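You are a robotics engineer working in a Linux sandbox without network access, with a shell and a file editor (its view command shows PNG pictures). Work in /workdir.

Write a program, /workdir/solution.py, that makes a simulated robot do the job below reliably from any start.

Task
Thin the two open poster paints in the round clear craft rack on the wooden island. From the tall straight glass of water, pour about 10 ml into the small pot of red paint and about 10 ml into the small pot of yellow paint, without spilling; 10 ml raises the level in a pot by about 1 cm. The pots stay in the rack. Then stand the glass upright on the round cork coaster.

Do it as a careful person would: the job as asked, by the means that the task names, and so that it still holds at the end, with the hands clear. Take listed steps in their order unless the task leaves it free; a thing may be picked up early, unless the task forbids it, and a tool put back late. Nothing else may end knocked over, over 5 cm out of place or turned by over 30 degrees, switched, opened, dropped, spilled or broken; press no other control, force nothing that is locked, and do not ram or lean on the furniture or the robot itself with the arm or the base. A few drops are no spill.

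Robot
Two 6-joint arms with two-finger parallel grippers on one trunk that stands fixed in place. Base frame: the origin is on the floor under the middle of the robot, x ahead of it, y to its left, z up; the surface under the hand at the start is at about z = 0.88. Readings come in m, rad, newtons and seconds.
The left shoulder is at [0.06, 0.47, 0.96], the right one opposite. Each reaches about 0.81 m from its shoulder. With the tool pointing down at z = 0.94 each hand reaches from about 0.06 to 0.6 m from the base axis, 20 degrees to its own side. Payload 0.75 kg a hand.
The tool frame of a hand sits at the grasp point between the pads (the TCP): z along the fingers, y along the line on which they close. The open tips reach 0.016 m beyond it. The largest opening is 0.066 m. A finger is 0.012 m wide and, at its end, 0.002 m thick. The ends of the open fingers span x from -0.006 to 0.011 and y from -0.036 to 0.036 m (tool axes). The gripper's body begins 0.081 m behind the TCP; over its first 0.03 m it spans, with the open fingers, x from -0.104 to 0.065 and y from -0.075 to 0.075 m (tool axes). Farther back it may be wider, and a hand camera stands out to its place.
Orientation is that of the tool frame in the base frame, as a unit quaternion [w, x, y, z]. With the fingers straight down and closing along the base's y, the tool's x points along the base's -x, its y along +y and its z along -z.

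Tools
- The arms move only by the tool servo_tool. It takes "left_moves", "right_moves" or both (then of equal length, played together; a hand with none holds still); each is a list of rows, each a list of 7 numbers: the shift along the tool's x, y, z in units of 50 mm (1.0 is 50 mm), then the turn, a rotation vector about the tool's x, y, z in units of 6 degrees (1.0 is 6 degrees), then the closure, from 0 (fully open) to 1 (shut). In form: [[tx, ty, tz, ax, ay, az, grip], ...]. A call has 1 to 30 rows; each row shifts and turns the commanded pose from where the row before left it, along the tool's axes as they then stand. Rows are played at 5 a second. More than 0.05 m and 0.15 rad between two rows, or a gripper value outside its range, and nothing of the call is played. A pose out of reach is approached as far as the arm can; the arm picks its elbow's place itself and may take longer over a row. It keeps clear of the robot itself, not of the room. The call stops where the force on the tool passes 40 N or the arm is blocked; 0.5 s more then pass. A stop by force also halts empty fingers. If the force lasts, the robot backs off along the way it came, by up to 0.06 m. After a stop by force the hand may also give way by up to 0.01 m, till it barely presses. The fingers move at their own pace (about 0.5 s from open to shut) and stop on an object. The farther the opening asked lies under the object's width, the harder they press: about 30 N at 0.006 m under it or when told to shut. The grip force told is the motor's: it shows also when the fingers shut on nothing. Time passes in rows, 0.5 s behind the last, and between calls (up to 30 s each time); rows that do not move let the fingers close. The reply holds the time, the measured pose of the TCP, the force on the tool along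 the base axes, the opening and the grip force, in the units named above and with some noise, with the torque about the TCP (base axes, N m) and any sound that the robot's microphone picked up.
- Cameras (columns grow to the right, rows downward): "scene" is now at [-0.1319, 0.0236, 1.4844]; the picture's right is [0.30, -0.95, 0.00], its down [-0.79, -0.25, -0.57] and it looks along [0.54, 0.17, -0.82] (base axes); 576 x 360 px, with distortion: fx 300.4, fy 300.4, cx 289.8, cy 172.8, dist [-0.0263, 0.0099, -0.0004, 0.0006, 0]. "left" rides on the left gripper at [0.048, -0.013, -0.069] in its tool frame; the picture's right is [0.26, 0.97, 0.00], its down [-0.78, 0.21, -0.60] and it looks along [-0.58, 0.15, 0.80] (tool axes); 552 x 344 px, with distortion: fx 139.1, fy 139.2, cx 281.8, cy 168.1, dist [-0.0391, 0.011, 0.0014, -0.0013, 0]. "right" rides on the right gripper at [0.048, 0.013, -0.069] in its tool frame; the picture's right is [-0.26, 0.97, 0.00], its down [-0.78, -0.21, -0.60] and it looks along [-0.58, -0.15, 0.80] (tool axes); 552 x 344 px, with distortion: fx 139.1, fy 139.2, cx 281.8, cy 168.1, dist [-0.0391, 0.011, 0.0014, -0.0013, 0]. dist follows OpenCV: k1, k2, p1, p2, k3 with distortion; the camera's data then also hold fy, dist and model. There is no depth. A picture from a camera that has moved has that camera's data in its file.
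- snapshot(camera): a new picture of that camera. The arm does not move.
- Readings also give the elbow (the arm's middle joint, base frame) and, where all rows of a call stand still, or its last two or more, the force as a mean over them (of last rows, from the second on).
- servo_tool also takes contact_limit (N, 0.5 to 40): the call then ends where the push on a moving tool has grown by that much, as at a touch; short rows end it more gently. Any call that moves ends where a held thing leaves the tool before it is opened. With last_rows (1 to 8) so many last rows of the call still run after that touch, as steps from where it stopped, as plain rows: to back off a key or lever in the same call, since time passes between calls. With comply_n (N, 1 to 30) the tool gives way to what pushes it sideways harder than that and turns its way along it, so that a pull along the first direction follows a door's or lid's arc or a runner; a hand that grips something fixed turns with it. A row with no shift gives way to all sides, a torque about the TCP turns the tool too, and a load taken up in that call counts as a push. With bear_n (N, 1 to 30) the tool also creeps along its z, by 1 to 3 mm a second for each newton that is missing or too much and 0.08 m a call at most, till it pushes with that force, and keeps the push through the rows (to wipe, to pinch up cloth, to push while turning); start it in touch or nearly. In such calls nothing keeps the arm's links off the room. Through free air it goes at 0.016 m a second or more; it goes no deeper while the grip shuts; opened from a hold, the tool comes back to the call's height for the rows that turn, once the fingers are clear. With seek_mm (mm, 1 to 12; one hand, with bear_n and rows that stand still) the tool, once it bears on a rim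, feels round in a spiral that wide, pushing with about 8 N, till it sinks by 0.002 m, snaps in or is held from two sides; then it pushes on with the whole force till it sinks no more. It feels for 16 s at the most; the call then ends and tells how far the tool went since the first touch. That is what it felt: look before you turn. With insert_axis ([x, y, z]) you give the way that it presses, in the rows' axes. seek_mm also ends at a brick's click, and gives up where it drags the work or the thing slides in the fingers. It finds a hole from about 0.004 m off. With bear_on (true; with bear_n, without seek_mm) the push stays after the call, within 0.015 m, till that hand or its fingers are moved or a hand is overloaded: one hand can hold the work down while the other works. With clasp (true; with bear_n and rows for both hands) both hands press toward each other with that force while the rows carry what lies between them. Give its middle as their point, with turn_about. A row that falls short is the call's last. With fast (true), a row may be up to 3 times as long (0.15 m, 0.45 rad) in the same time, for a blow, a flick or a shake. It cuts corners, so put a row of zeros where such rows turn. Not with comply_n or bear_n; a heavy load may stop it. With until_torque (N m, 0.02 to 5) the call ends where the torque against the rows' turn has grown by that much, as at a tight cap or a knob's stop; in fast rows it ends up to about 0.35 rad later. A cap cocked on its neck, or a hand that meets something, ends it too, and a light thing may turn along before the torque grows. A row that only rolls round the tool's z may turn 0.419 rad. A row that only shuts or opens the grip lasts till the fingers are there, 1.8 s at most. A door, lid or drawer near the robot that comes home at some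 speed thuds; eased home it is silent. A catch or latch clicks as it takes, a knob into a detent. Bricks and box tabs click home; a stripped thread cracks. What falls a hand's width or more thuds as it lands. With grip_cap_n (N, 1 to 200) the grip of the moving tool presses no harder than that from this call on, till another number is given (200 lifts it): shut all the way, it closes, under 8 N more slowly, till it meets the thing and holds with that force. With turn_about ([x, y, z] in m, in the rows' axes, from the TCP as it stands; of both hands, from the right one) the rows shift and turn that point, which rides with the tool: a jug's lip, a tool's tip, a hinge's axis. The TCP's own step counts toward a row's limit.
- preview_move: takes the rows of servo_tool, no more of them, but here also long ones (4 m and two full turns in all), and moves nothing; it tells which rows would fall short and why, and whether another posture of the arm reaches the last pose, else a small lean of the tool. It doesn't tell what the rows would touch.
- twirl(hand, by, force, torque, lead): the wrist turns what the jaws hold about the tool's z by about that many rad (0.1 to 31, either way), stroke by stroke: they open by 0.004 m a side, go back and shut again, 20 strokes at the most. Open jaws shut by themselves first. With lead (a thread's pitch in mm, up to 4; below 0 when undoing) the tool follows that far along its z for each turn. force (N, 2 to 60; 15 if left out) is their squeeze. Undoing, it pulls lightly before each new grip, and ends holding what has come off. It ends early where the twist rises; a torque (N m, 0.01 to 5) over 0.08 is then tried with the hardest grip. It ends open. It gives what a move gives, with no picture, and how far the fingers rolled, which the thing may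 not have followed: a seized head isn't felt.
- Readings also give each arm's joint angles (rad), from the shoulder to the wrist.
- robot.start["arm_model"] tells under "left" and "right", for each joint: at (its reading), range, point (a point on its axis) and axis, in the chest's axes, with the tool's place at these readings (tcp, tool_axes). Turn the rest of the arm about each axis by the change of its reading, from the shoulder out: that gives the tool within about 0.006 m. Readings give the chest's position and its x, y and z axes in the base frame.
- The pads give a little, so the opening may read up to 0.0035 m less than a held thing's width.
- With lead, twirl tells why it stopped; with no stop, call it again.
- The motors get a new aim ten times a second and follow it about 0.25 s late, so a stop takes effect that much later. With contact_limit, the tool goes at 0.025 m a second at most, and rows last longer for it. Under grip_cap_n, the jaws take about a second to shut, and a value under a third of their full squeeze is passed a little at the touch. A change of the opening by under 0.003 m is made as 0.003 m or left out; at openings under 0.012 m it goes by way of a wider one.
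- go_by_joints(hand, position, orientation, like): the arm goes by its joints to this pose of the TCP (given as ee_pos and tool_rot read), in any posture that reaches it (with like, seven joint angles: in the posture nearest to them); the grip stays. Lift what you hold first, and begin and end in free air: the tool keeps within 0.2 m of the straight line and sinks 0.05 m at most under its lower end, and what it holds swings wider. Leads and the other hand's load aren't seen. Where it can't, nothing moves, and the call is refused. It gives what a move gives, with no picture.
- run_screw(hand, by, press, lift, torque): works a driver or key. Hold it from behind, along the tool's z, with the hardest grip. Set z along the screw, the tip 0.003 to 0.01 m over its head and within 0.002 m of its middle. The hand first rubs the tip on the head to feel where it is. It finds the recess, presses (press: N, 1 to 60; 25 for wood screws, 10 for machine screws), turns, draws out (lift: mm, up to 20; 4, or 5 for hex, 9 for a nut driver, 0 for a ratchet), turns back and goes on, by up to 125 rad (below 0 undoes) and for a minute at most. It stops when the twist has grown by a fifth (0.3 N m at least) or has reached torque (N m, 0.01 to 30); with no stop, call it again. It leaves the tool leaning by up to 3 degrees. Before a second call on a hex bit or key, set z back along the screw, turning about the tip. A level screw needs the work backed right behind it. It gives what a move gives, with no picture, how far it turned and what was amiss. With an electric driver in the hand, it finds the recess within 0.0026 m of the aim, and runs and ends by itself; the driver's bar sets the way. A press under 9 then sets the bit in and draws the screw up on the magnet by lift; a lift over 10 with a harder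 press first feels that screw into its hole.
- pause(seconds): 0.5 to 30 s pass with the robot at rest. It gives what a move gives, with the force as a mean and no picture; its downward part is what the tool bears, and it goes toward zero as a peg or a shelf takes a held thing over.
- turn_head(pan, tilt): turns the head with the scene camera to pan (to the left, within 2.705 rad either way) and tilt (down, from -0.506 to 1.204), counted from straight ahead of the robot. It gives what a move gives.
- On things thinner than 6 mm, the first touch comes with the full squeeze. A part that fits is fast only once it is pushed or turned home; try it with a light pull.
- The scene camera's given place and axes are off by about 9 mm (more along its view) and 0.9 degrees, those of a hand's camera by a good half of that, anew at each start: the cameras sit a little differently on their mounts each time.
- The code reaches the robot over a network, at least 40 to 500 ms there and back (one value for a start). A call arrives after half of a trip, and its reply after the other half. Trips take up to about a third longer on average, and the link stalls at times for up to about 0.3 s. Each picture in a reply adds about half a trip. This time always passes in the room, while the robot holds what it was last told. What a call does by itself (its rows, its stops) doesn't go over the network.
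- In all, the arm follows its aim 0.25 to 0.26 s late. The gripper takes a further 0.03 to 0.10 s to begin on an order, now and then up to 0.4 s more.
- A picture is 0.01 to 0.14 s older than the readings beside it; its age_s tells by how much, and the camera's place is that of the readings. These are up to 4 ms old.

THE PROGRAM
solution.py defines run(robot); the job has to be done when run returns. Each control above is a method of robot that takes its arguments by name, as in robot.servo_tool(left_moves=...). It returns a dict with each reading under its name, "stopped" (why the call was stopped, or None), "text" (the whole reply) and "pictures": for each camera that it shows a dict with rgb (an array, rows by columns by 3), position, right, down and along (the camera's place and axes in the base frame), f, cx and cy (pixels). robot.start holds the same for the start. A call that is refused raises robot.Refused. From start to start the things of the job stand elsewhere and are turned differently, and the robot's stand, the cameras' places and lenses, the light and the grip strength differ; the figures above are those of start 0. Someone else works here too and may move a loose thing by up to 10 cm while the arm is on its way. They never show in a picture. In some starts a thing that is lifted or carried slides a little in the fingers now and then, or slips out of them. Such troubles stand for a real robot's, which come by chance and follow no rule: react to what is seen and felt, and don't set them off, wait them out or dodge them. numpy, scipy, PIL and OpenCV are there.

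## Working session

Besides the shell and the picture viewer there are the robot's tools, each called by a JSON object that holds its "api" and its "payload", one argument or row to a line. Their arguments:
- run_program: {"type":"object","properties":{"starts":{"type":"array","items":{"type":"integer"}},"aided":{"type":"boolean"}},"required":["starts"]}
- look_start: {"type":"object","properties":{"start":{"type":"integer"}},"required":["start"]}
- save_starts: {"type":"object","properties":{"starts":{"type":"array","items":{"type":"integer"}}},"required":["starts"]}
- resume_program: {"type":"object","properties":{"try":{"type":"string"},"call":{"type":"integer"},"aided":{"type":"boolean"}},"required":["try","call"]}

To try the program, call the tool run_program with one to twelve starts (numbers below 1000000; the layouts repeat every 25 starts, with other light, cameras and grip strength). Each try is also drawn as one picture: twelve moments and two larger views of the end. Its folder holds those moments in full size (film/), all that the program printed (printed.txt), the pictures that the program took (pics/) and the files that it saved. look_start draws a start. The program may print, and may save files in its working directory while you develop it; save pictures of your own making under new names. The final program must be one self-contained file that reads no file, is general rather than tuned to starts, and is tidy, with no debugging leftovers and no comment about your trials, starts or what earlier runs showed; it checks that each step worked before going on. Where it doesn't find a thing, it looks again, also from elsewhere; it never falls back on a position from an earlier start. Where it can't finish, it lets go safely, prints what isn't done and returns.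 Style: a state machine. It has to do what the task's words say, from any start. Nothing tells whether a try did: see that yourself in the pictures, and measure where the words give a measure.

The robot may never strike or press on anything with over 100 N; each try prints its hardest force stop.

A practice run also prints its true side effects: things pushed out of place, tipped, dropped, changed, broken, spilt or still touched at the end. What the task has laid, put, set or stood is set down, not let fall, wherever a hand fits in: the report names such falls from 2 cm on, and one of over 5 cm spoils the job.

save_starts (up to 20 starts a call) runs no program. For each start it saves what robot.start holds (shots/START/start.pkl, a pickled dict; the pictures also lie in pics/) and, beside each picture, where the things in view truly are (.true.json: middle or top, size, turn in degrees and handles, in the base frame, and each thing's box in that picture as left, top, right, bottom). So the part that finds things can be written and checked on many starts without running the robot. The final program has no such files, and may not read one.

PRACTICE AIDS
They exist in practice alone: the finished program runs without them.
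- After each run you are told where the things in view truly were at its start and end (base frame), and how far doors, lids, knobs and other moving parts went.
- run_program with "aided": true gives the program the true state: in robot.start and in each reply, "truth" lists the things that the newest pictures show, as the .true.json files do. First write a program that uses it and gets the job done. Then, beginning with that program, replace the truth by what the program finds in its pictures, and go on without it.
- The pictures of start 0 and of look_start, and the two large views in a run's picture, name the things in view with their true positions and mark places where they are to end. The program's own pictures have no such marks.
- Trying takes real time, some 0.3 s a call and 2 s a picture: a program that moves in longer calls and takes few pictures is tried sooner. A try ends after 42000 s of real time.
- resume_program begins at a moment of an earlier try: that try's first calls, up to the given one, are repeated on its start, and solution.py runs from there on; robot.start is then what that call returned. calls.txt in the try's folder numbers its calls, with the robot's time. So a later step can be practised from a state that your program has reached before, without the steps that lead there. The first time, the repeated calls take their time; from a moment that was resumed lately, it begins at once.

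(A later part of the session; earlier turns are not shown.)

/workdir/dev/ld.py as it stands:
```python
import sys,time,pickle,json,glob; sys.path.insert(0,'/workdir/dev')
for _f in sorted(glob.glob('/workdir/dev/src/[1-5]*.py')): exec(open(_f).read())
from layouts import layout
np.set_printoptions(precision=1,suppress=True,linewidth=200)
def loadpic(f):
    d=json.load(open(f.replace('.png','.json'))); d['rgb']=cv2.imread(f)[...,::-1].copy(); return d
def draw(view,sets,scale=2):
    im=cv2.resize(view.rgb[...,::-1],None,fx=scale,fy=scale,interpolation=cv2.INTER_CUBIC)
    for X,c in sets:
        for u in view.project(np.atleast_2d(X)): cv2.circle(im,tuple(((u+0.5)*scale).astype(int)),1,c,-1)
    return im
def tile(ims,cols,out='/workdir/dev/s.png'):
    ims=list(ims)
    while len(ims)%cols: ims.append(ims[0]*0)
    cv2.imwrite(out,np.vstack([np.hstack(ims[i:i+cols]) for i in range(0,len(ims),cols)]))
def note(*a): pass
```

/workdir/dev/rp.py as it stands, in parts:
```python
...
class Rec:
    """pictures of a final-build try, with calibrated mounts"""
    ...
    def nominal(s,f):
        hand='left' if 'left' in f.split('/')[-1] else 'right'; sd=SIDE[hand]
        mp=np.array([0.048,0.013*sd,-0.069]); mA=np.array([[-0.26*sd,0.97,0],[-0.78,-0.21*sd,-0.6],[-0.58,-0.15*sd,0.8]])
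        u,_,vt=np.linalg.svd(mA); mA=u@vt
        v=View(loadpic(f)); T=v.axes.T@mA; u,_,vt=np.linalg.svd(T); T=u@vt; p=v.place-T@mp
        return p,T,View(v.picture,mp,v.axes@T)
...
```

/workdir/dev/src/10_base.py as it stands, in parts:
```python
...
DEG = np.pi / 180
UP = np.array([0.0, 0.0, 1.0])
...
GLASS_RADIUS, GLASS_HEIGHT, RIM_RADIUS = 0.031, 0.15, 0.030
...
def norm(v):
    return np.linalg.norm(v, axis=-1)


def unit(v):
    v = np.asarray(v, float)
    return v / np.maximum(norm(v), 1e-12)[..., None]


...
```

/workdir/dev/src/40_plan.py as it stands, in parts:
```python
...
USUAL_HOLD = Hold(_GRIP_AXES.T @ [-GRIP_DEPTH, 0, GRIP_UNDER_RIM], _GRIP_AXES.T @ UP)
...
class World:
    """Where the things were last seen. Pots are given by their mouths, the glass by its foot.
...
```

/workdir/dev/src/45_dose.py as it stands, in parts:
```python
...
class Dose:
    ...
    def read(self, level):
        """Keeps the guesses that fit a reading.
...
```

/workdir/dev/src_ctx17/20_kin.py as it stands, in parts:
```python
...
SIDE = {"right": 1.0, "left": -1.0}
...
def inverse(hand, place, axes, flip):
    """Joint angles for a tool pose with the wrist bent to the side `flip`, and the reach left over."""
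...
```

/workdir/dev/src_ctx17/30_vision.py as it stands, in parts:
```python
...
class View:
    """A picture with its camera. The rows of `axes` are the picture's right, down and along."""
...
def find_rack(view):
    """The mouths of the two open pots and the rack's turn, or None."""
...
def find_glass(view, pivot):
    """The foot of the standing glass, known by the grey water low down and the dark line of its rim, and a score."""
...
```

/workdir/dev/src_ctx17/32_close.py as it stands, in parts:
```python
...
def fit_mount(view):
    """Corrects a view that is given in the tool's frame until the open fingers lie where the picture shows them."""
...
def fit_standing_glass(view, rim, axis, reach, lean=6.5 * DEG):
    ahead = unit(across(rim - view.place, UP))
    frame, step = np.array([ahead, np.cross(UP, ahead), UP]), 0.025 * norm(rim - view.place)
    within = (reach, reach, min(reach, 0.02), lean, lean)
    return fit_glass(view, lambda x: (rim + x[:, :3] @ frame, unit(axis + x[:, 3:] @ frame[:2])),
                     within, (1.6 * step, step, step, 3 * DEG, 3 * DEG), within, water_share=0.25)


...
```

```bash
cd /workdir/dev; cat > tk.py <<'EOF'
import sys; a=sys.argv[1:]; sys.argv=['x']
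exec(open('/workdir/dev/rp.py').read())
np.set_printoptions(precision=2,suppress=True,linewidth=220)
r=Rec(a[0]); 
sv=View(loadpic(sorted(glob.glob(r.R+'*_scene.png'))[1])); w=World(*find_rack(sv)); foot,_=find_glass(sv,w.pivot); print(foot)
rim=foot+GLASS_HEIGHT*UP; axis=UP; lastn=-100
for f in r.files:
    n=int(f.split('/')[-1].split('_')[0]); hand='left' if 'left' in f.split('/')[-1] else 'right'
    if not int(a[1])<=n<=int(a[2]): continue
    p,T,nv=r.nominal(f); m,fi=r.m[hand]
    view=View(nv.picture,p+T@m.place,m.axes@T.T,fi)
    far=p[2]>1.08
    if far: axis=UP; print()
    rim,na,sc=fit_standing_glass(view,rim,axis,0.06 if far else 0.025); axis=na if far else unit(axis+na)
    q,sp=inverse(hand,p,T,1)
    print(n,hand,(p*1e3).round(),'pitch %.0f'%np.degrees(np.arcsin(-T[2,2])),q,'spare %.0f'%(sp*1e3),'rim',(rim*1e3).round(),'ax',(na[:2]/DEG).round(),'%.2f'%sc,'off',(((rim-p)@T-USUAL_HOLD.rim)*1e3).round())
EOF
python tk.py 065/269 1 260
```

```text
[ 0.37 -0.16  0.88]

8 right [ 408. -279. 1140.] pitch 41 [0.12 0.16 1.33 0.85 1.81 1.49] spare 94 rim [ 359. -160. 1037.] ax [-0. -2.] 0.58 off [-31.  -3. 177.]
11 right [ 386. -219. 1024.] pitch 12 [0.18 0.35 1.76 1.25 1.68 0.97] spare 177 rim [ 366. -168. 1040.] ax [-2. -2.] 0.55 off [-12.   5.  62.]
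13 right [ 385. -204. 1019.] pitch 11 [0.21 0.37 1.78 1.3  1.65 0.94] spare 179 rim [ 366. -167. 1038.] ax [-1. -3.] 0.56 off [-12.  -0.  48.]
16 right [ 379. -190. 1013.] pitch 10 [0.25 0.38 1.79 1.32 1.62 0.91] spare 182 rim [ 366. -165. 1037.] ax [-1. -2.] 0.59 off [-10.  -1.  35.]
18 right [ 373. -178. 1005.] pitch 11 [0.28 0.38 1.81 1.33 1.59 0.9 ] spare 186 rim [ 365. -164. 1036.] ax [-1. -2.] 0.59 off [-5. -0. 20.]
21 right [ 363. -160.  997.] pitch 10 [0.33 0.39 1.83 1.37 1.54 0.88] spare 192 rim [ 365. -165. 1036.] ax [-1. -3.] 0.62 off [-1.  1. -0.]
24 right [ 363. -160.  996.] pitch 10 [0.33 0.39 1.84 1.37 1.54 0.88] spare 193 rim [ 364. -165. 1036.] ax [-1. -3.] 0.62 off [-0. -0. -1.]
26 right [ 363. -160. 1015.] pitch 10 [0.33 0.35 1.82 1.37 1.55 0.95] spare 189 rim [ 364. -165. 1055.] ax [-0. -2.] 0.60 off [-0. -1. -1.]

29 right [ 363. -160. 1087.] pitch 10 [0.33 0.25 1.71 1.36 1.6  1.16] spare 166 rim [ 363. -163. 1077.] ax [ 3. -5.] 0.44 off [-49.  -1.  11.]

31 right [ 290. -115. 1098.] pitch 12 [0.52 0.13 1.82 1.37 1.5  1.2 ] spare 189 rim [ 321. -187. 1070.] ax [-4.  2.] 0.19 off [-83.  -9. -59.]

32 right [ 290. -115. 1098.] pitch 12 [0.52 0.13 1.82 1.37 1.5  1.2 ] spare 189 rim [ 293. -119. 1090.] ax [ 5. -3.] 0.47 off [-47.   1.   8.]
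45 right [ 287. -121.  997.] pitch 10 [0.5  0.3  1.99 1.43 1.47 0.8 ] spare 229 rim [ 291. -127. 1068.] ax [-1. -1.] 0.25 off [30.  4. -8.]
48 right [ 289. -120.  997.] pitch 10 [0.5  0.3  1.99 1.43 1.47 0.81] spare 227 rim [ 292. -128. 1053.] ax [ 1. -4.] 0.30 off [16.  1. -7.]
50 right [ 291. -124.  996.] pitch 10 [0.49 0.3  1.99 1.42 1.48 0.82] spare 227 rim [ 290. -127. 1036.] ax [-1. -3.] 0.59 off [ 0. -1.  3.]
52 right [ 293. -131.  998.] pitch 10 [0.47 0.29 2.   1.41 1.49 0.82] spare 229 rim [ 290. -126. 1036.] ax [-1. -3.] 0.59 off [0. 2. 9.]
55 right [ 298. -139. 1002.] pitch 10 [0.45 0.29 1.99 1.4  1.51 0.83] spare 227 rim [ 290. -126. 1037.] ax [-0. -3.] 0.58 off [-2.  1. 20.]
57 right [ 323. -181. 1024.] pitch 10 [0.32 0.26 1.93 1.32 1.63 0.89] spare 215 rim [ 294. -129. 1040.] ax [-1. -2.] 0.51 off [-13.   1.  68.]

68 left [ 313.    8. 1146.] pitch 41 [0.82 0.25 1.18 0.74 1.25 2.04] spare 72 rim [ 281. -110. 1060.] ax [-2.  4.] 0.49 off [-24.   0. 159.]
71 left [ 298.  -48. 1029.] pitch 12 [0.85 0.41 1.65 1.66 0.96 1.11] spare 153 rim [ 291.  -92. 1058.] ax [-5.  5.] 0.52 off [-1. -4. 48.]
73 left [ 303.  -54. 1037.] pitch 8 [0.85 0.43 1.64 1.74 0.98 0.99] spare 150 rim [ 292.  -91. 1055.] ax [-5.  4.] 0.53 off [-15.   0.  46.]
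76 left [ 303.  -67. 1029.] pitch 9 [0.87 0.46 1.6  1.75 0.95 0.97] spare 144 rim [ 290.  -91. 1054.] ax [-5.  4.] 0.50 off [-9.  4. 33.]
78 left [ 300.  -68. 1025.] pitch 9 [0.88 0.46 1.61 1.75 0.94 0.96] spare 145 rim [ 290.  -90. 1055.] ax [-5.  4.] 0.54 off [-5.  1. 30.]
80 left [ 297.  -78. 1026.] pitch 9 [0.9  0.48 1.57 1.74 0.92 0.98] spare 138 rim [ 290.  -91. 1054.] ax [-5.  4.] 0.54 off [-9.  1. 21.]
84 left [ 291.  -97. 1011.] pitch 9 [0.93 0.54 1.53 1.77 0.9  0.97] spare 130 rim [ 277.  -93. 1053.] ax [-9.  4.] 0.45 off [ 5. 10.  4.]

98 left [ 312.   18. 1147.] pitch 40 [0.81 0.22 1.23 0.75 1.25 2.02] spare 79 rim [ 283. -101. 1065.] ax [-2.  3.] 0.51 off [-21.  -2. 158.]
100 left [ 298.  -39. 1029.] pitch 12 [0.83 0.39 1.68 1.66 0.98 1.1 ] spare 159 rim [ 291.  -87. 1058.] ax [-5.  4.] 0.50 off [-0. -6. 52.]
103 left [ 305.  -49. 1038.] pitch 10 [0.84 0.41 1.64 1.71 0.97 1.02] spare 152 rim [ 292.  -86. 1056.] ax [-5.  5.] 0.51 off [-15.   2.  47.]
105 left [ 301.  -63. 1029.] pitch 9 [0.87 0.45 1.62 1.74 0.95 0.98] spare 147 rim [ 291.  -85. 1055.] ax [-5.  4.] 0.54 off [-9.  2. 31.]
107 left [ 299.  -74. 1024.] pitch 9 [0.89 0.48 1.59 1.76 0.94 0.96] spare 141 rim [ 290.  -85. 1054.] ax [-5.  4.] 0.52 off [-7.  3. 20.]
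111 left [ 292.  -91. 1011.] pitch 9 [0.92 0.52 1.56 1.78 0.9  0.96] spare 135 rim [ 280.  -85. 1054.] ax [-8.  5.] 0.51 off [ 4. 10.  2.]

123 left [ 315.   29. 1148.] pitch 40 [0.78 0.2  1.25 0.77 1.26 2.  ] spare 82 rim [ 285.  -94. 1064.] ax [-2.  4.] 0.43 off [-21.  -3. 163.]
126 left [ 295.  -33. 1029.] pitch 12 [0.83 0.38 1.7  1.64 0.99 1.1 ] spare 163 rim [ 293.  -79. 1058.] ax [-5.  4.] 0.52 off [ -1. -11.  48.]
128 left [ 309.  -41. 1039.] pitch 9 [0.82 0.4  1.67 1.73 0.99 0.99] spare 158 rim [ 294.  -78. 1056.] ax [-5.  5.] 0.52 off [-16.   4.  48.]
130 left [ 302.  -55. 1029.] pitch 9 [0.86 0.44 1.65 1.75 0.97 0.96] spare 152 rim [ 293.  -78. 1055.] ax [-5.  4.] 0.55 off [-10.   0.  31.]
132 left [ 301.  -66. 1024.] pitch 9 [0.87 0.47 1.61 1.76 0.96 0.95] spare 146 rim [ 293.  -78. 1054.] ax [-5.  4.] 0.53 off [-6.  2. 20.]
136 left [ 296.  -84. 1015.] pitch 9 [0.91 0.51 1.57 1.78 0.92 0.95] spare 138 rim [ 284.  -82. 1054.] ax [-7.  3.] 0.48 off [0. 9. 6.]

147 left [ 318.   33. 1147.] pitch 40 [0.77 0.2  1.26 0.77 1.27 1.99] spare 84 rim [ 286.  -87. 1066.] ax [-2.  3.] 0.48 off [-19.  -1. 158.]
150 left [ 302.  -26. 1029.] pitch 12 [0.81 0.37 1.72 1.65 1.   1.08] spare 167 rim [ 294.  -73. 1058.] ax [-5.  4.] 0.49 off [ 0. -6. 52.]
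152 left [ 308.  -36. 1037.] pitch 9 [0.82 0.39 1.68 1.71 0.99 1.  ] spare 160 rim [ 295.  -72. 1056.] ax [-5.  4.] 0.51 off [-14.   2.  46.]
154 left [ 305.  -49. 1030.] pitch 9 [0.84 0.42 1.66 1.72 0.97 0.98] spare 154 rim [ 294.  -73. 1055.] ax [-5.  5.] 0.54 off [-10.   2.  33.]
156 left [ 304.  -51. 1029.] pitch 9 [0.85 0.43 1.66 1.74 0.97 0.95] spare 154 rim [ 294.  -72. 1054.] ax [-5.  5.] 0.55 off [-9.  1. 30.]
158 left [ 300.  -58. 1020.] pitch 9 [0.86 0.45 1.66 1.77 0.96 0.92] spare 154 rim [ 293.  -72. 1054.] ax [-5.  4.] 0.53 off [-2. -0. 21.]
162 left [ 296.  -78. 1014.] pitch 9 [0.9  0.5  1.59 1.78 0.93 0.93] spare 142 rim [ 282.  -79. 1054.] ax [-9.  2.] 0.47 off [3. 9. 9.]

173 left [ 317.   38. 1148.] pitch 40 [0.77 0.18 1.28 0.77 1.27 1.99] spare 87 rim [ 286.  -84. 1067.] ax [-2.  4.] 0.48 off [-19.  -2. 159.]
175 left [ 301.  -22. 1030.] pitch 12 [0.8  0.36 1.72 1.64 1.01 1.09] spare 168 rim [ 296.  -69. 1059.] ax [-5.  4.] 0.46 off [-1. -7. 51.]
178 left [ 310.  -32. 1037.] pitch 9 [0.81 0.38 1.7  1.71 1.   0.99] spare 163 rim [ 296.  -69. 1056.] ax [-5.  4.] 0.53 off [-13.   2.  47.]
180 left [ 305.  -46. 1031.] pitch 9 [0.84 0.42 1.67 1.74 0.98 0.96] spare 157 rim [ 295.  -69. 1055.] ax [-5.  5.] 0.53 off [-11.   1.  33.]
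182 left [ 303.  -58. 1023.] pitch 9 [0.86 0.45 1.64 1.75 0.96 0.94] spare 151 rim [ 294.  -69. 1054.] ax [-5.  4.] 0.53 off [-6.  3. 20.]
185 left [ 296.  -75. 1012.] pitch 10 [0.89 0.49 1.61 1.76 0.93 0.94] spare 144 rim [ 284.  -69. 1054.] ax [-8.  4.] 0.50 off [4. 9. 2.]
187 left [ 296.  -75. 1012.] pitch 10 [0.9  0.49 1.61 1.76 0.93 0.94] spare 144 rim [ 280.  -68. 1054.] ax [-9.  5.] 0.48 off [ 3. 12.  2.]
189 left [ 293.  -75. 1032.] pitch 10 [0.9  0.45 1.59 1.71 0.91 1.02] spare 141 rim [ 277.  -68. 1073.] ax [-9.  5.] 0.47 off [ 3. 13.  2.]

192 left [ 292.  -74. 1105.] pitch 10 [0.9  0.36 1.47 1.55 0.9  1.28] spare 119 rim [ 293. -139. 1082.] ax [-8. -4.] 0.26 off [-51. -15.  77.]

195 left [ 358.  126. 1116.] pitch 22 [0.45 0.08 1.71 1.23 1.28 2.53] spare 165 rim [ 245.  -71. 1071.] ax [-11.  -4.] 0.29 off [-78.  67. 229.]

197 left [ 289.  -66. 1115.] pitch 28 [0.95 0.3  1.33 0.96 0.87 2.04] spare 95 rim [ 281.  -72. 1057.] ax [1. 1.] 0.40 off [-87.   2.  45.]

198 left [ 289.  -66. 1115.] pitch 28 [0.95 0.3  1.33 0.96 0.87 2.03] spare 95 rim [ 281.  -72. 1056.] ax [0. 1.] 0.39 off [-88.   2.  46.]
210 left [ 280.  -59. 1017.] pitch 23 [0.97 0.32 1.71 1.51 0.63 1.26] spare 165 rim [ 269.  -60. 1057.] ax [-6.  3.] 0.56 off [-0.  8. -2.]
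212 left [ 282.  -60. 1017.] pitch 23 [0.97 0.32 1.7  1.5  0.64 1.28] spare 163 rim [ 271.  -61. 1057.] ax [-5.  3.] 0.55 off [-1.  8. -2.]
214 left [ 283.  -57. 1016.] pitch 23 [0.96 0.32 1.71 1.49 0.64 1.29] spare 164 rim [ 272.  -59. 1057.] ax [-5.  4.] 0.57 off [ 0.  8. -2.]
216 left [ 284.  -52. 1018.] pitch 23 [0.95 0.3  1.72 1.48 0.65 1.29] spare 167 rim [ 274.  -60. 1057.] ax [-4.  3.] 0.52 off [1. 7. 4.]
219 left [ 289.  -42. 1024.] pitch 23 [0.93 0.28 1.73 1.47 0.68 1.3 ] spare 170 rim [ 275.  -60. 1056.] ax [-3.  4.] 0.51 off [-0. 10. 16.]
221 left [ 293.    8. 1045.] pitch 23 [0.84 0.15 1.85 1.43 0.76 1.3 ] spare 196 rim [ 275.  -58. 1060.] ax [-5.  3.] 0.49 off [ 2.  9. 67.]

223 left [ 311.   64. 1170.] pitch 40 [0.75 0.06 1.36 0.74 1.24 2.08] spare 100 rim [ 272.  -73. 1061.] ax [-2.  3.] 0.49 off [-30.  16. 190.]
225 left [ 286.  -12. 1056.] pitch 11 [0.81 0.27 1.77 1.63 1.01 1.13] spare 178 rim [ 284.  -55. 1059.] ax [-5.  4.] 0.51 off [-27.  -9.  52.]
227 left [ 296.  -16. 1036.] pitch 9 [0.8  0.33 1.78 1.72 1.02 0.97] spare 181 rim [ 282.  -53. 1056.] ax [-5.  4.] 0.52 off [-12.   2.  47.]
230 left [ 292.  -32. 1032.] pitch 9 [0.84 0.36 1.76 1.76 0.99 0.92] spare 175 rim [ 282.  -53. 1055.] ax [-5.  4.] 0.53 off [-13.   2.  31.]
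232 left [ 294.  -30. 1029.] pitch 9 [0.83 0.37 1.77 1.77 0.99 0.9 ] spare 178 rim [ 281.  -53. 1054.] ax [-5.  5.] 0.52 off [-9.  4. 33.]
234 left [ 290.  -31. 1025.] pitch 9 [0.84 0.37 1.77 1.76 0.98 0.9 ] spare 178 rim [ 281.  -53. 1055.] ax [-5.  4.] 0.54 off [-5. -0. 30.]
236 left [ 289.  -42. 1025.] pitch 9 [0.86 0.39 1.74 1.78 0.97 0.89] spare 173 rim [ 281.  -54. 1054.] ax [-4.  4.] 0.54 off [-7.  1. 21.]
238 left [ 285.  -60. 1016.] pitch 9 [0.89 0.44 1.7  1.8  0.94 0.89] spare 163 rim [ 273.  -57. 1053.] ax [-8.  3.] 0.52 off [-0.  9.  6.]

250 left [ 302.   47. 1164.] pitch 40 [0.76 0.18 1.23 0.79 1.38 1.96] spare 80 rim [ 276.  -70. 1062.] ax [-1.  4.] 0.49 off [-39. -16. 167.]
252 left [ 298.   -8. 1048.] pitch 12 [0.77 0.34 1.7  1.57 1.11 1.14] spare 163 rim [ 286.  -51. 1059.] ax [-4.  5.] 0.49 off [-19.  -4.  52.]
254 left [ 302.  -15. 1039.] pitch 8 [0.77 0.38 1.7  1.66 1.12 0.99] spare 164 rim [ 286.  -49. 1057.] ax [-5.  5.] 0.50 off [-15.   2.  45.]
256 left [ 298.  -27. 1030.] pitch 9 [0.8  0.41 1.68 1.67 1.1  0.96] spare 160 rim [ 285.  -49. 1055.] ax [-5.  5.] 0.53 off [-10.   3.  32.]
259 left [ 297.  -27. 1028.] pitch 8 [0.8  0.41 1.69 1.69 1.09 0.95] spare 162 rim [ 285.  -49. 1055.] ax [-5.  5.] 0.52 off [-8.  2. 31.]
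260 left [ 297.  -27. 1028.] pitch 8 [0.8  0.41 1.69 1.69 1.09 0.95] spare 162 rim [ 284.  -48. 1055.] ax [-5.  5.] 0.53 off [-8.  2. 31.]
```

```bash
cd /workdir/dev; cat src/32_close.py
```

```text
# ---------------------------------------------------------------- measuring with a hand's camera

def camera_place(hand):
    """About where a hand's camera sits in the tool's frame."""
    return np.array([0.048, 0.013 * SIDE[hand], -0.069])


def finger_edges():
    """Points on those edges of the open fingers that the camera sees, and their tangents, in the tool's frame."""
    root, tip, tip_top, tip_out, back = np.array([[-22.65, 38.8, -45], [-0.95, 33, 16.75], [8.65, 33, 16.75],
                                                  [8.65, 35.85, 16.75], [16.3, 50.75, -20]]) * 1e-3
    points, tangents = [], []
    for side in (1, -1):
        for a, b, shares in ((root, tip, np.linspace(0, 0.96, 24)), (tip, tip_top, np.linspace(0.3, 0.7, 6)),
                             (tip_out, back, np.linspace(0.1, 1, 12))):
            points.append((a + shares[:, None] * (b - a)) * [1, side, 1])
            tangents.append(np.tile(side * unit(b - a) * [1, side, 1], (len(shares), 1)))
    return np.vstack(points), np.vstack(tangents)


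def fit_mount(view):
    """Corrects a view that is given in the tool's frame until the open fingers lie where the picture shows them."""
    bright = smooth(view.rgb.max(2), 0.7)
    light = np.log(bright + 20)
    points, tangents = finger_edges()
    shifts = grid(*[np.arange(-0.0144, 0.0145, 0.0012)] * 3)
    uv, n = view.normals(points[::2] - shifts[:, None], tangents[::2])
    contrast = np.clip(sample(light, uv + 2.5 * n) - sample(light, uv - 2.5 * n), -0.6, 0.6).mean(1)
    error = np.r_[shifts[contrast.argmax()] * 1e3, 0, 0, 0]

    def corrected(e):
        return view.moved(e[:3] * 1e-3, e[3:] * 1e-2)

    for width in (5, 3, 2):
        uv, n = corrected(error).normals(points, tangents)
        seen, strength = edges_along(bright, uv, n, width)
        weight = (strength > 12) / 0.3
        error = least_squares(lambda e: np.r_[((corrected(e).project(points) - seen) * n).sum(1) * weight,
                                              e[:3] / 5, e[3:] / 0.6], error, loss="soft_l1").x
    return corrected(error)


def finger_mask(view):
    """The pixels that the fingers cover, for a view given in the tool's frame."""
    mask = np.zeros(view.rgb.shape[:2], np.uint8)
    outline = np.array([[-40, 43, -60], [-23, 35, -45], [-1, 29.5, 17], [9, 29.5, 17], [10, 36, 17], [26, 58, -45]])
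    for side in (1, -1):
        uv = view.project(outline * [1e-3, side * 1e-3, 1e-3])
        corners = [[side * 2000, uv[-1, 1]], [side * 2000, 2000], [uv[0, 0], 2000]]
        cv2.fillPoly(mask, [np.vstack([uv, corners]).astype(np.int32)], 1)
    return mask.astype(np.float32)


def edges_along(image, uv, normals, width, either_way=False):
    """Where the picture rises (or changes) most along each normal, within a width in pixels, and by how much."""
    offsets = np.linspace(-width, width, 21)
    places, step = uv[:, None] + offsets[:, None] * normals[:, None], 0.75 * normals[:, None]
    rise = sample(image, places + step) - sample(image, places - step)
    offset, strength = peaks(np.abs(rise) if either_way else rise, offsets)
    return uv + offset[:, None] * normals, strength


class Edges:
    """Which way the edges and lines of a picture run, whether they are light or dark."""

    def __init__(self, view):
        gy, gx = np.gradient(np.log(smooth(view.rgb, 0.7) + 25), axis=(0, 1))
        energy = (gx * gx + gy * gy).mean(2) + 0.025 ** 2
        self.view, self.blurred = view, {}
        self.field = np.dstack([(gx * gx - gy * gy).mean(2) / energy, (2 * gx * gy).mean(2) / energy])

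    def agreement(self, points, tangents, blur):
        """From -1 to 1: how well the picture's edges run along curves, at each of their points."""
        if blur not in self.blurred:
            self.blurred[blur] = smooth(self.field, blur)
        uv, n = self.view.normals(points, tangents)
        a, b = np.moveaxis(sample(self.blurred[blur], uv), -1, 0)
        return a * (n[..., 0] ** 2 - n[..., 1] ** 2) + 2 * b * n[..., 0] * n[..., 1]


def glass_outline(eye, rims, axes, count):
    """Points and tangents of glasses seen from `eye`: 2 * count on the rim, then count on the sides."""
    rims, axes = rims[:, None], axes[:, None]
    towards = across(eye - rims, axes)
    e1, e2 = unit(towards), np.cross(axes, unit(towards))
    t = np.linspace(0, 2 * np.pi, 2 * count, endpoint=False)[:, None]
    rim, along = rims + RIM_RADIUS * (np.cos(t) * e1 + np.sin(t) * e2), np.cos(t) * e2 - np.sin(t) * e1
    rim += 0.0008 * np.tile([1, -1], count)[:, None] * unit(np.cross(along, rim - eye))
    graze = np.minimum(RIM_RADIUS / norm(towards), 0.99)[..., None]
    outward = graze * e1 + np.repeat([1, -1], count // 2)[:, None] * np.sqrt(1 - graze ** 2) * e2
    depths = np.tile(0.008 + 0.125 * np.linspace(0, 1, count // 2) ** 1.5, 2)
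    sides = rims + RIM_RADIUS * outward - depths[:, None] * axes
    return np.concatenate([rim, sides], 1), np.concatenate([along, np.broadcast_to(axes, sides.shape)], 1)


def fit_glass(view, pose, reach, steps, spread, water_share):
    """The middle of the glass's rim, its axis, and how well the picture agrees with that outline.

    `pose` turns rows of numbers into rims and axes. The numbers are searched within `reach`
    in `steps` and then refined; `spread` tells how far from zero each is expected to lie.
    In an upright glass the water's surface, at whatever level fits best, counts with `water_share`.
    """
    edges, rng = Edges(view), np.random.default_rng(0)

    def agreement(rims, axes, blur, count):
        """A rim seen edge-on is a mere line, and to a camera that looks into the glass its sides do not show."""
        points, tangents = glass_outline(view.place, rims, axes, count)
        agree, sight = edges.agreement(points, tangents, blur), view.place - rims
        rim = agree[:, :2 * count].mean(1) * np.clip((unit(sight) * axes).sum(1) / 0.14, 0, 1)
        share = 0.35 * np.clip(2 * norm(across(sight, axes)) / GLASS_RADIUS - 2.2, 0, 1)
        scores = (1 - water_share) * ((1 - share) * rim + share * agree[:, 2 * count:].mean(1))
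        if water_share:
            likely, on_rim = np.argsort(-scores)[:400, None], np.arange(0, 2 * count, 2)
            surface = rims[likely] + (points[likely, on_rim] - rims[likely]) * WATER_RADIUS / RIM_RADIUS
            levels = [edges.agreement(surface - depth * axes[likely], tangents[likely, on_rim], blur).mean(1)
                      for depth in np.arange(*WATER_UNDER_RIM, 0.003 * blur)]
            scores[likely[:, 0]] += water_share * np.max(levels, 0)
        return scores

    def best(trials, blur, count, keep):
        parts = np.array_split(trials, len(trials) // 3000 + 1)
        scores = np.concatenate([agreement(*pose(part), blur, count) for part in parts])
        return trials[np.argsort(0.01 * ((trials / spread) ** 2).sum(1) - scores)[:keep]]

    trials = best(grid(*[np.arange(-(r // s), r // s + 1) * s for r, s in zip(reach, steps)]), 2.5, 14, 40)
    for k, (blur, keep) in enumerate(((2.0, 30), (1.5, 20), (1.2, 15), (1.2, 10), (1.2, 10), (1.2, 10))):
        trials = np.repeat(trials, 400 // len(trials), 0)
        trials = best(trials + 0.5 * 0.7 ** k * np.array(steps) * rng.normal(size=trials.shape), blur, 32, keep)
    rims, axes = pose(np.median(trials, 0)[None])
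    return rims[0], axes[0], agreement(rims, axes, 1.2, 32)[0]


def fit_standing_glass(view, rim, axis, reach, lean=6.5 * DEG):
    ahead = unit(across(rim - view.place, UP))
    frame, step = np.array([ahead, np.cross(UP, ahead), UP]), 0.025 * norm(rim - view.place)
    within = (reach, reach, min(reach, 0.02), lean, lean)
    return fit_glass(view, lambda x: (rim + x[:, :3] @ frame, unit(axis + x[:, 3:] @ frame[:2])),
                     within, (1.6 * step, step, step, 3 * DEG, 3 * DEG), within, water_share=0.25)


def fit_held_glass(view, rim, axis):
    """For a view in the tool's frame. Between the pads the glass can slide two ways and swing about their line."""
    def pose(x):
        axes = unit(about(1, x[:, 2]) @ axis + np.outer(x[:, 3], [0, 1, 0]))
        shifts = np.column_stack([np.zeros(len(x)), x[:, 4], x[:, 1]])
        return across(rim, axis) + (rim @ axis + x[:, :1]) * axes + shifts, axes

    return fit_glass(view, pose, (0.024, 0.012, 48 * DEG, 0, 0), (0.0015, 0.002, 2 * DEG, 1.5 * DEG, 0.001),
                     (0.015, 0.005, 30 * DEG, 2 * DEG, 0.0015), water_share=0.0)


def glass_mask(view, rim, axis):
    """The pixels that a glass covers."""
    ends = np.vstack([circle(rim - depth * axis, axis, GLASS_RADIUS + 0.001, 24)[0] for depth in (0, GLASS_HEIGHT)])
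    mask = np.zeros(view.rgb.shape[:2], np.uint8)
    cv2.fillConvexPoly(mask, cv2.convexHull(np.round(view.project(ends)).astype(np.int32)), 1)
    return mask.astype(np.float32)


def find_coaster_below(view, centre, reach):
    """The middle of the coaster from close by, and a score.

    It is found by the cork's speckles, which stand out against the wood's streaks, and then placed by its edge.
    """
    colours = np.log(smooth(view.rgb, 0.6) + 20)
    gy, gx = np.gradient(smooth(np.log(view.rgb.sum(2) + 40.0), 0.6))
    xx, xy, yy = (smooth(product, 1.4) for product in (gx * gx, gx * gy, gy * gy))
    speckle = 0.5 * np.log(np.maximum(xx + yy - np.hypot(xx - yy, 2 * xy), 1e-8))
    brown = (np.abs(paleness(view, centre) - 0.3) < 0.55).astype(np.float32)
    edges, (edge, tangents) = Edges(view), circle(np.zeros(3), UP, COASTER_RADIUS, 36)
    arcs = ring(COASTER_RADIUS, 96).reshape(16, 6, 3)

    def corkness(spots):
        middle, inner, on, outer = (spots[:, None] + share * edge for share in (0.65, 0.88, 1.0, 1.2))
        step = np.minimum(view.read(speckle, middle), view.read(speckle, inner)) - view.read(speckle, outer)
        fits = view.read(brown, inner) * (np.tanh(step / 0.7) + 0.5 * edges.agreement(on, tangents, 1.2))
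        seen = view.shows(inner) & view.shows(outer)
        return (fits * seen).sum(1) / (seen.sum(1) + 12)

    def contrast(spots):
        inner, outer = (view.read(colours, spots[:, None, None] + share * arcs).mean(2) for share in (0.968, 1.032))
        return np.tanh(norm(inner - outer) / 0.25).sum(1)

    spot, score = best_spot(corkness, centre, reach, 0.005)
    arcs = arcs[(view.shows(spot + 0.84 * arcs) & view.shows(spot + 1.16 * arcs)).all(1)]
    return (best_spot(contrast, spot, 0.018, 0.002)[0] if len(arcs) > 2 else spot), score


def table_margin(view, spot):
    """How far the table's wood reaches from a spot towards the robot, up to 0.08."""
    backs = np.arange(0, 0.081, 0.004)
    points = spot + grid(-backs, np.linspace(-0.1, 0.1, 41), [0.0]).reshape(len(backs), -1, 3)
    seen = view.shows(points)
    wood = (view.read(paleness(view, spot), points) < 0.55) & seen
    return backs[(wood.sum(1) + 1 < 0.25 * seen.sum(1)) | (backs == backs[-1])][0]


def pot_outline(eye, mouth, axis):
    """Points, tangents and weights of a pot seen from `eye`.

    46 points lie on its outline, then 26 on the far and 10 on the near edge of its mouth.
    """
    height = (eye - mouth) @ axis
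    towards = across(eye - mouth, axis)
    distance = norm(towards)

    def radial(angles):
        return (np.outer(np.cos(angles), towards) + np.outer(np.sin(angles), np.cross(axis, towards))) / distance

    angles = np.linspace(0.9, 2 * np.pi - 0.9, 36)
    bulge, slope = POT_RADIUS - POT_NECK, np.full(len(angles), 0.5)
    for _ in range(6):
        radius, drop = POT_NECK + bulge * np.cos(slope), POT_SHOULDER * (1 - np.sin(slope))
        slope = np.arctan2(POT_SHOULDER * np.maximum(radius - distance * np.cos(angles), 0), bulge * (height + drop))
    shoulder_points = radius[:, None] * radial(angles) - np.outer(drop, axis)
    shoulder_normals = unit(POT_SHOULDER * np.cos(slope)[:, None] * radial(angles)
                            + np.outer(bulge * np.sin(slope), axis))
    sides = radial(np.repeat([1, -1], 5) * np.arccos(min(POT_RADIUS / distance, 1)))
    side_points = POT_RADIUS * sides - np.outer(np.tile(np.linspace(POT_SHOULDER, 0.03, 5), 2), axis)
    edge = radial(np.linspace(1.0, 2 * np.pi + 1.0, 36, endpoint=False))
    points = mouth + np.vstack([shoulder_points, side_points, POT_MOUTH * edge])
    tangents = np.vstack([np.cross(np.vstack([shoulder_normals, sides]), points[:46] - eye), np.cross(edge, axis)])
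    return points, unit(tangents), np.r_[slope > 0.02, np.ones(46)]


def fit_pot(view, colour, mouth, up, reach=0.0):
    """Middle of a pot's mouth, the pot's axis, and about the share of its outline in view that was found."""
    paint = smooth(paintness(view.rgb, colour), 0.6)
    light = np.log(smooth(view.rgb[..., 0], 0.6) + 15)
    outer, far, near = slice(0, 46), slice(46, 72), slice(72, None)

    def outline(middle, axis):
        points, tangents, weight = pot_outline(view.place, middle, axis)
        uv, n = view.normals(points, tangents)
        return points, uv, n * np.sign(((uv - view.project(middle)) * n).sum(1, keepdims=True)), weight

    expected = mouth
    for half in (reach, reach / 3, reach / 9) if reach else ():
        points, uv, n, weight = outline(mouth, up)
        shifts = grid(*[np.linspace(-half, half, 15)] * 2, np.linspace(-1, 1, 11) * min(half, 0.014))
        step = n * max(2.0, 30 * half / norm(mouth - view.place))
        uv = view.project(points + shifts[:, None])
        body = sample(paint, uv[:, outer] - step[outer]) - sample(paint, uv[:, outer] + step[outer])
        lip = uv[:, far] + unit(n[far])
        far_edge = np.tanh((sample(light, lip) - sample(light, uv[:, far] - step[far])) / 0.4)
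        fits = np.hstack([body, far_edge * np.minimum(sample(paint, lip) / 0.3, 1)])
        fits = np.where(view.shows(points + shifts[:, None])[:, :far.stop], fits, 0.15) @ weight[:far.stop] / far.stop
        mouth = mouth + shifts[(fits - 0.04 * (norm(mouth + shifts - expected) / reach) ** 2).argmax()]

    def pose(x):
        return mouth + x[:3] * 1e-3, unit(up + np.r_[x[3:] * 1e-2, 0])

    def misses(x):
        return ((view.project(pot_outline(view.place, *pose(x))[0]) - seen) * n).sum(1)

    x = np.zeros(5)
    for width in (4, 2.5, 2):
        points, uv, n, weight = outline(*pose(x))
        seen, strength = edges_along(light, uv, n, width)
        seen[outer], strength[outer] = edges_along(-paint, uv[outer], n[outer], width)
        seen[near], strength[near] = edges_along(3 * light, uv[near], n[near], width + 1, either_way=True)
        weight = weight * (strength > 0.11) * view.shows(points, width)
        x = least_squares(lambda x: np.r_[misses(x) * weight / 0.4, x[2] / 6, x[3:] / 3], x, loss="soft_l1").x
    return (*pose(x), (weight @ (np.abs(misses(x)) < 1)) / (view.shows(points).sum() + 12))


GLARE, DAZZLE = 110, 150  # How bright in all three colours a lamp's reflection is at its fringe and within it.

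Level = namedtuple("Level", "depth shade surface unevenness dazzling")
Level.__doc__ = """What shows in a pot: how far under the mouth the dark band of the far wall ends, if there is one,
how much darker that wall is than the liquid's surface, how light and how uneven the surface is,
and whether a lamp's reflection covers too much of it to trust all that."""


def read_wall(view, mouth, up):
    """The level in a pot, or None if its far wall is hidden."""
    image, sight = smooth(np.log(view.rgb.sum(2) + 40.0), 0.4), mouth - view.place
    ahead, angles = unit(across(sight, up)), np.linspace(-0.5, 0.5, 21)[:, None]
    under_neck = (POT_BORE - POT_MOUTH) * -(sight @ up) / (sight @ ahead + POT_MOUTH)
    depths = np.arange(under_neck - 0.0005, 0.016, 0.0001)
    wall = mouth + POT_BORE * (np.cos(angles) * ahead + np.sin(angles) * np.cross(up, ahead))
    wall = wall[:, None] - depths[:, None] * up
    wall = wall[view.shows(wall[:, len(depths) // 3])]
    spots = grid(np.arange(-0.012, 0.0055, 0.001), np.arange(-0.012, 0.0125, 0.001))
    spots = mouth + spots[norm(spots) < 0.0125] @ [ahead, np.cross(up, ahead)]
    if len(wall) < 7 or view.shows(spots).mean() < 0.3:
        return None
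    spots = spots[view.shows(spots)]
    white = view.read(smooth(view.rgb.min(2), 0.9), spots)
    spots = spots[white < GLARE] if (white < GLARE).mean() > 0.15 else spots
    light = np.percentile(view.read(image, wall), 30, axis=0)
    ends = depths[light - np.minimum.accumulate(light) > 0.12]
    dim, surface = np.percentile(view.read(smooth(image, 0.9), spots), [4, 50])
    shade = surface - light[depths > 0.003].mean()
    banded = len(ends) and (ends[0] > under_neck + 0.0005 or shade > 0.05)
    return Level(ends[0] if banded else None, shade, surface, surface - dim, (white > DAZZLE).mean() > 0.35)
```

View /workdir/runs/065_start269/pics/068_left.png

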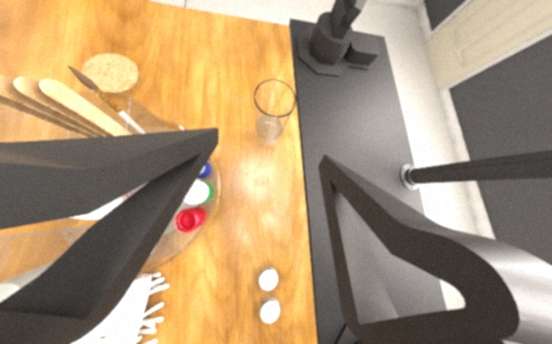

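```bash
cd /workdir/dev; cat > mnt.py <<'EOF'
import sys; a=sys.argv[1:]; sys.argv=['x']
exec(open('/workdir/dev/rp.py').read())
np.set_printoptions(precision=1,suppress=True,linewidth=220)
import os
def comb(vs):
    pic=dict(vs[0].picture); pic['rgb']=np.mean([v.picture['rgb'] for v in vs],0).astype(np.uint8)
    return View(pic,vs[0].place,vs[0].axes)
def err(m,nv):
    # where the TCP seems to be, sideways, by the nominal model relative to the corrected one
    return (m.place-nv.place)*1e3
def tcp(m,ref):
    d=unit(-ref.place)@ref.axes.T@m.axes; t=norm(ref.place); return (m.place+d*t)*1e3
for run in a:
  for d in sorted(glob.glob('/workdir/runs/%s_start*'%run)):
    for hand in SIDE:
        fs=sorted(glob.glob(d+'/pics/*_%s.png'%hand),key=lambda f:int(f.split('/')[-1].split('_')[0]))[:5]
        if len(fs)<5: continue
        vs=[Rec.nominal(None,f)[2] for f in fs]
        ref=fit_mount(comb(vs))
        ms=[fit_mount(vs[0]),fit_mount(vs[1]),fit_mount(comb(vs[:2]))]
        print(os.path.basename(d),hand,err(ref,vs[0]),'start',tcp(ms[0],ref),'first',tcp(ms[1],ref),'both',tcp(ms[2],ref),flush=True)
EOF
python mnt.py 065 058
```

```text
065_start258 right [-0.  -0.2  5. ] start [-0.   0.1 -0.1] first [0. 0. 0.] both [ 0.   0.1 -0. ]
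065_start260 right [-5.1 -2.9  3.9] start [ 0.  -0.  -0.1] first [-0.   1.2  4.2] both [ 0. -0. -0.]
065_start260 left [-1.6  2.5 -0.2] start [-0. -0.  0.] first [-0. -0. -0.] both [-0. -0.  0.]
065_start261 right [-3.2  0.2  3. ] start [-0.  0.  0.] first [-0.  -0.  -0.1] both [-0.  0.  0.]
065_start262 right [ 5.4  0.6 -3.4] start [-0.   0.   0.1] first [ 0. -0. -0.] both [-0.   0.   0.1]
065_start263 right [ 3.9 -2.4 -7.3] start [ 0. -0. -0.] first [-0.  -0.  -0.1] both [-0. -0.  0.]
065_start263 left [-2.3 -1.3  0.4] start [-0.   0.   0.1] first [ 0.   0.1 -0. ] both [-0.   0.   0.1]
065_start264 right [-4.5  3.  -4.8] start [-0.2 -0.   0.2] first [ 1.4 -0.4 -2. ] both [-0.2 -0.   0.1]
065_start264 left [ 1.2  1.7 -2.7] start [ 0. -0. -0.] first [0. 0. 0.] both [0. 0. 0.]
065_start265 right [ 5.4  3.6 -7.3] start [-0. -0. -0.] first [ 0.1 -0.1 -0.2] both [ 0.  -0.  -0.1]
065_start265 left [ 0.6  6.8 -3. ] start [0.  0.  0.1] first [ 0.1  0.  -0.2] both [ 0.  -0.  -0.1]
065_start266 right [ 1.9  1.7 -2. ] start [-0.1  0.  -0. ] first [-0.3  1.1  4.7] both [ 0.1 -0.  -0.1]
065_start266 left [ 5.8 -3.1 -1.1] start [-0.2 -0.1  0.4] first [-0.2 -0.   0.3] both [-0.2 -0.   0.4]
065_start267 right [0.8 1.8 2.3] start [-0.2 -0.  -0.3] first [ 0.2 -0.3 -0.9] both [-0.1 -0.1 -0.5]
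065_start267 left [ 5.9 -4.8 -5.2] start [ 0.   0.  -0.1] first [-0.7 -1.   5.7] both [ 0.  0. -0.]
065_start268 right [-1.6  2.1 -1.1] start [-0.  0.  0.] first [0. 0. 0.] both [-0.  0.  0.]
065_start269 right [ 1.1  4.3 -3.6] start [-0.  0. -0.] first [-0.1 -0.  -0. ] both [-0.  0.  0.]
065_start269 left [-1.9  7.6  9.2] start [-0.  -0.1  0. ] first [  8.1   9.1 -24.1] both [-0. -0.  0.]
058_start246 right [-3.4 -5.6  1.6] start [ 0.  0. -0.] first [ 0.  -0.  -0.1] both [ 0. -0. -0.]
058_start246 left [-5.7  3.1  1.1] start [-0.  -0.   0.1] first [-0.  0. -0.] both [-0.  0.  0.]
058_start247 right [-2.2 -0.1  3.9] start [-0. -0.  0.] first [ 0. -0.  0.] both [ 0. -0.  0.]
058_start247 left [ 6.5 -3.9 -3.2] start [ 0. -0. -0.] first [ 0. -0. -0.] both [ 0.  0. -0.]
058_start248 right [-10.8  -5.9   9.3] start [-0.   0.   0.1] first [-0. -0. -0.] both [0.  0.  0.1]
058_start249 right [ 3.5  5.9 -6.2] start [-0.1 -0.1 -0.3] first [-0.1 -0.1 -0.4] both [-0.1 -0.1 -0.3]
058_start249 left [-1.3 -4.3  3.7] start [ 0. -0. -0.] first [ 0.1  0.1 -0.1] both [0. 0. 0.]
058_start250 right [-1.8 -5.9 13.6] start [-0.1  0.   0.1] first [-0.1 -0.   0.1] both [-0.1  0.   0.1]
058_start250 left [ 1.  -5.3  0.9] start [ 0. -0. -0.] first [-0.   0.  -0.1] both [ 0.  0. -0.]
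058_start251 right [ 3.4 -3.4 -2. ] start [-0.  -0.  -0.1] first [ 0.  -0.1 -0. ] both [ 0.  -0.  -0.1]
058_start251 left [ 3.6 -0.3 -2.1] start [-0.  0. -0.] first [ 0.  0. -0.] both [ 0.  0. -0.]
058_start252 right [-3.  -2.8  5.2] start [-0.   0.   0.1] first [-0.  -0.   0.1] both [-0.   0.   0.1]
058_start252 left [-6.3  8.4  7.4] start [0. 0. 0.] first [ 0.  0. -0.] both [-0.  0.  0.]
058_start253 right [ 5.3  0.4 -4.6] start [-0. -0.  0.] first [ 0.  -0.1 -0.3] both [ 0.  -0.  -0.1]
058_start253 left [1.8 1.9 2.7] start [ 0. -0.  0.] first [ 0.  0. -0.] both [0. 0. 0.]
058_start254 right [-9.1 -2.8  7.8] start [-0.  -0.   0.1] first [ 0.  0. -0.] both [ 0. -0.  0.]
058_start255 right [-8.  -3.5 12.5] start [-0.1 -0.1 -0.3] first [  6.3  -4.5 -17.4] both [-0.1 -0.1 -0.3]
058_start255 left [ 2.8 -6.4 -9.3] start [ 0. -0.  0.] first [0. 0. 0.] both [-0.  -0.   0.1]
058_start256 right [-4.1 -2.   4.4] start [-0.  -0.1  0. ] first [ 0.  -0.  -0.1] both [-0. -0.  0.]
058_start256 left [ 1.2 -3.6  4.6] start [ 0.  -0.  -0.1] first [-0.   0.   0.1] both [-0.  0.  0.]
058_start257 right [-0.7 -0.8  0.3] start [ 0. -0.  0.] first [-0.   0.   0.1] both [-0.  -0.   0.1]
```

```bash
cd /workdir/dev; ls ../runs | cut -d_ -f1 | uniq -c | awk '$1>=6{printf "%s ",$2}'; echo; (python mnt.py 055 054 053 052 051 050 049 048 > m1.txt 2>&1 &  python mnt.py 047 046 045 044 043 042 041 040 > m2.txt 2>&1; wait); cat m1.txt m2.txt | python -c "
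import sys,re,numpy as np
n=0
for l in sys.stdin:
    v=[np.array(x.split(),float) for x in re.findall(r'\[([^\]]*)\]',l)]
    if len(v)<4: print(l); continue
    n+=1
    if max(np.linalg.norm(x) for x in v[1:])>0.8: print(l,end='')
print(n)
"
```

```text
005 017 018 022 024 025 026 027 028 029 030 031 032 033 034 035 039 040 058 065 
3
```

```bash
cd /workdir/dev; for r in 026 027 028 029 030 031 032 033 034 035 039 040; do echo $r $(ls ../runs/${r}_*/pics 2>/dev/null | wc -l); done; ls ../shots | wc -l; df -h /workdir | tail -1
```

```text
026 0
027 0
028 0
029 0
030 0
031 0
032 0
033 0
034 0
035 0
039 0
040 0
25
/dev/vda        252G  6.8G   75G   9% /
```

```bash
cd /workdir/dev; sed -n 1,70p src/30_vision.py; grep -n "stopped" ../runs/065_start266/calls.txt | head -3; python post.py 065/266 230 330 | tail -42
```

```text
# ---------------------------------------------------------------- cameras

def sample(image, uv):
    """Values of a picture at fractional pixel places."""
    if image.ndim == 3:
        return np.stack([sample(image[..., c], uv) for c in range(image.shape[2])], -1)
    return map_coordinates(image, [uv[..., 1], uv[..., 0]], order=1, mode="nearest")


def smooth(image, sigma):
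    return cv2.GaussianBlur(image.astype(np.float32), (0, 0), sigma)


def peaks(profiles, offsets):
    """Place and height of the highest point of each profile, finer than the samples."""
    i = np.clip(profiles.argmax(1), 1, len(offsets) - 2)
    a, b, c = (profiles[np.arange(len(profiles)), i + k] for k in (-1, 0, 1))
    fraction = np.clip(0.5 * (a - c) / np.minimum(a - 2 * b + c, -1e-9), -1, 1)
    return offsets[i] + (offsets[1] - offsets[0]) * fraction, b


class View:
    """A picture with its camera. The rows of `axes` are the picture's right, down and along."""

    def __init__(self, picture, place=None, axes=None, hidden=None):
        self.picture, self.rgb, self.hidden = picture, picture["rgb"], hidden
        self.place = np.array(picture["position"], float) if place is None else place
        self.axes = np.array([picture[k] for k in ("right", "down", "along")], float) if axes is None else axes

    def moved(self, shift, rotation):
        return View(self.picture, self.place + shift, self.axes @ turn(rotation).T)

    def behind(self, mask):
        return View(self.picture, self.place, self.axes, np.maximum(self.hidden, mask))

    def project(self, points):
        p = self.picture
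        d = (points - self.place) @ self.axes.T
        x, y = (np.clip(d[..., i] / np.maximum(d[..., 2], 1e-3), -2.5, 2.5) for i in (0, 1))
        k1, k2, p1, p2 = p["dist"][:4]
        r2 = x * x + y * y
        k = 1 + k1 * r2 + k2 * r2 * r2
        return np.stack([p["cx"] + p["f"] * (x * k + 2 * p1 * x * y + p2 * (r2 + 2 * x * x)),
                         p["cy"] + p["fy"] * (y * k + p1 * (r2 + 2 * y * y) + 2 * p2 * x * y)], -1)

    def shows(self, points, border=2):
        uv = self.project(points)
        inside = ((uv > border) & (uv < np.array(self.rgb.shape[1::-1]) - 1 - border)).all(-1)
        return inside if self.hidden is None else inside & (sample(self.hidden, uv) < 0.5)

    def read(self, image, points):
        return sample(image, self.project(points))

    def normals(self, points, tangents):
        """Pixel places of points on a curve, and the curve's normals in the picture."""
        uv = self.project(points)
        t = unit(self.project(points + 1e-4 * tangents) - uv)
        return uv, np.stack([t[..., 1], -t[..., 0]], -1)


def best_spot(score, centre, reach, step):
    """The spot on a level plane round `centre` that scores highest, searched coarsely and then finely."""
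    for half, spacing in ((reach, step), (step, step / 4)):
        dx, dy = (np.arange(-r, r + spacing / 2, spacing) for r in np.broadcast_to(half, 2))
        spots = centre + grid(dx, dy, [0.0])
        scores = np.concatenate([score(part) for part in np.array_split(spots, len(spots) // 2000 + 1)])
        centre = spots[scores.argmax()]
    return centre, scores.max()


230 [ 742. -259. 1053.] pitch 21 [0.14 0.81 0.76 1.02 0.75 2.02] spare 24 out 704 hold [ 23.   1. -34.] [ 38.   1. -43.] 0.42 tilt 28
231 [ 742. -259. 1053.] pitch 21 [0.14 0.81 0.76 1.02 0.75 2.02] spare 24 out 704 hold [ 20.   1. -28.] [ 51.   1. -25.] 0.55 tilt 6
237 [ 737. -262. 1084.] pitch 23 [0.14 0.81 0.63 0.88 0.84 2.19] spare 15 out 699 hold [ 21.   2. -28.] [ 53.   2. -22.] 0.58 tilt 4
239 [ 737. -260. 1074.] pitch 24 [0.14 0.81 0.67 0.88 0.83 2.18] spare 17 out 700 hold [ 20.   3. -28.] [ 52.   2. -23.] 0.58 tilt 4
242 [ 737. -261. 1070.] pitch 24 [0.14 0.8  0.68 0.87 0.82 2.18] spare 18 out 700 hold [ 21.   2. -28.] [ 53.   2. -22.] 0.58 tilt 4
245 [ 735. -262. 1094.] pitch 25 [0.14 0.81 0.57 0.79 0.89 2.29] spare 11 out 698 hold [ 21.   2. -28.] [ 53.   2. -21.] 0.59 tilt 4
247 [ 734. -260. 1083.] pitch 26 [0.15 0.81 0.6  0.78 0.88 2.28] spare 13 out 697 hold [ 22.   3. -28.] [ 54.   4. -20.] 0.60 tilt 8
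249 [ 734. -260. 1078.] pitch 26 [0.15 0.81 0.62 0.79 0.87 2.27] spare 14 out 697 hold [ 21.   3. -28.] [ 54.   4. -20.] 0.62 tilt 8
251 [ 734. -259. 1068.] pitch 27 [0.15 0.81 0.65 0.79 0.86 2.25] spare 16 out 698 hold [ 21.   3. -28.] [ 53.   5. -20.] 0.62 tilt 9
255 [ 733. -263. 1089.] pitch 28 [0.15 0.83 0.53 0.72 0.93 2.35] spare 8 out 696 hold [ 21.   3. -28.] [ 53.   5. -20.] 0.62 tilt 9
257 [ 734. -263. 1078.] pitch 29 [0.15 0.83 0.56 0.72 0.92 2.33] spare 10 out 697 hold [ 21.   3. -28.] [ 53.   4. -20.] 0.62 tilt 10
260 [ 733. -263. 1075.] pitch 29 [0.15 0.82 0.58 0.73 0.92 2.32] spare 11 out 696 hold [ 21.   3. -28.] [ 54.   5. -20.] 0.61 tilt 10
262 [ 733. -262. 1073.] pitch 29 [0.15 0.82 0.59 0.73 0.91 2.31] spare 12 out 696 hold [ 21.   3. -28.] [ 53.   5. -20.] 0.62 tilt 9
266 [ 730. -264. 1095.] pitch 30 [0.15 0.86 0.44 0.66 1.01 2.41] spare 4 out 693 hold [ 21.   3. -28.] [ 53.   5. -20.] 0.62 tilt 10
```

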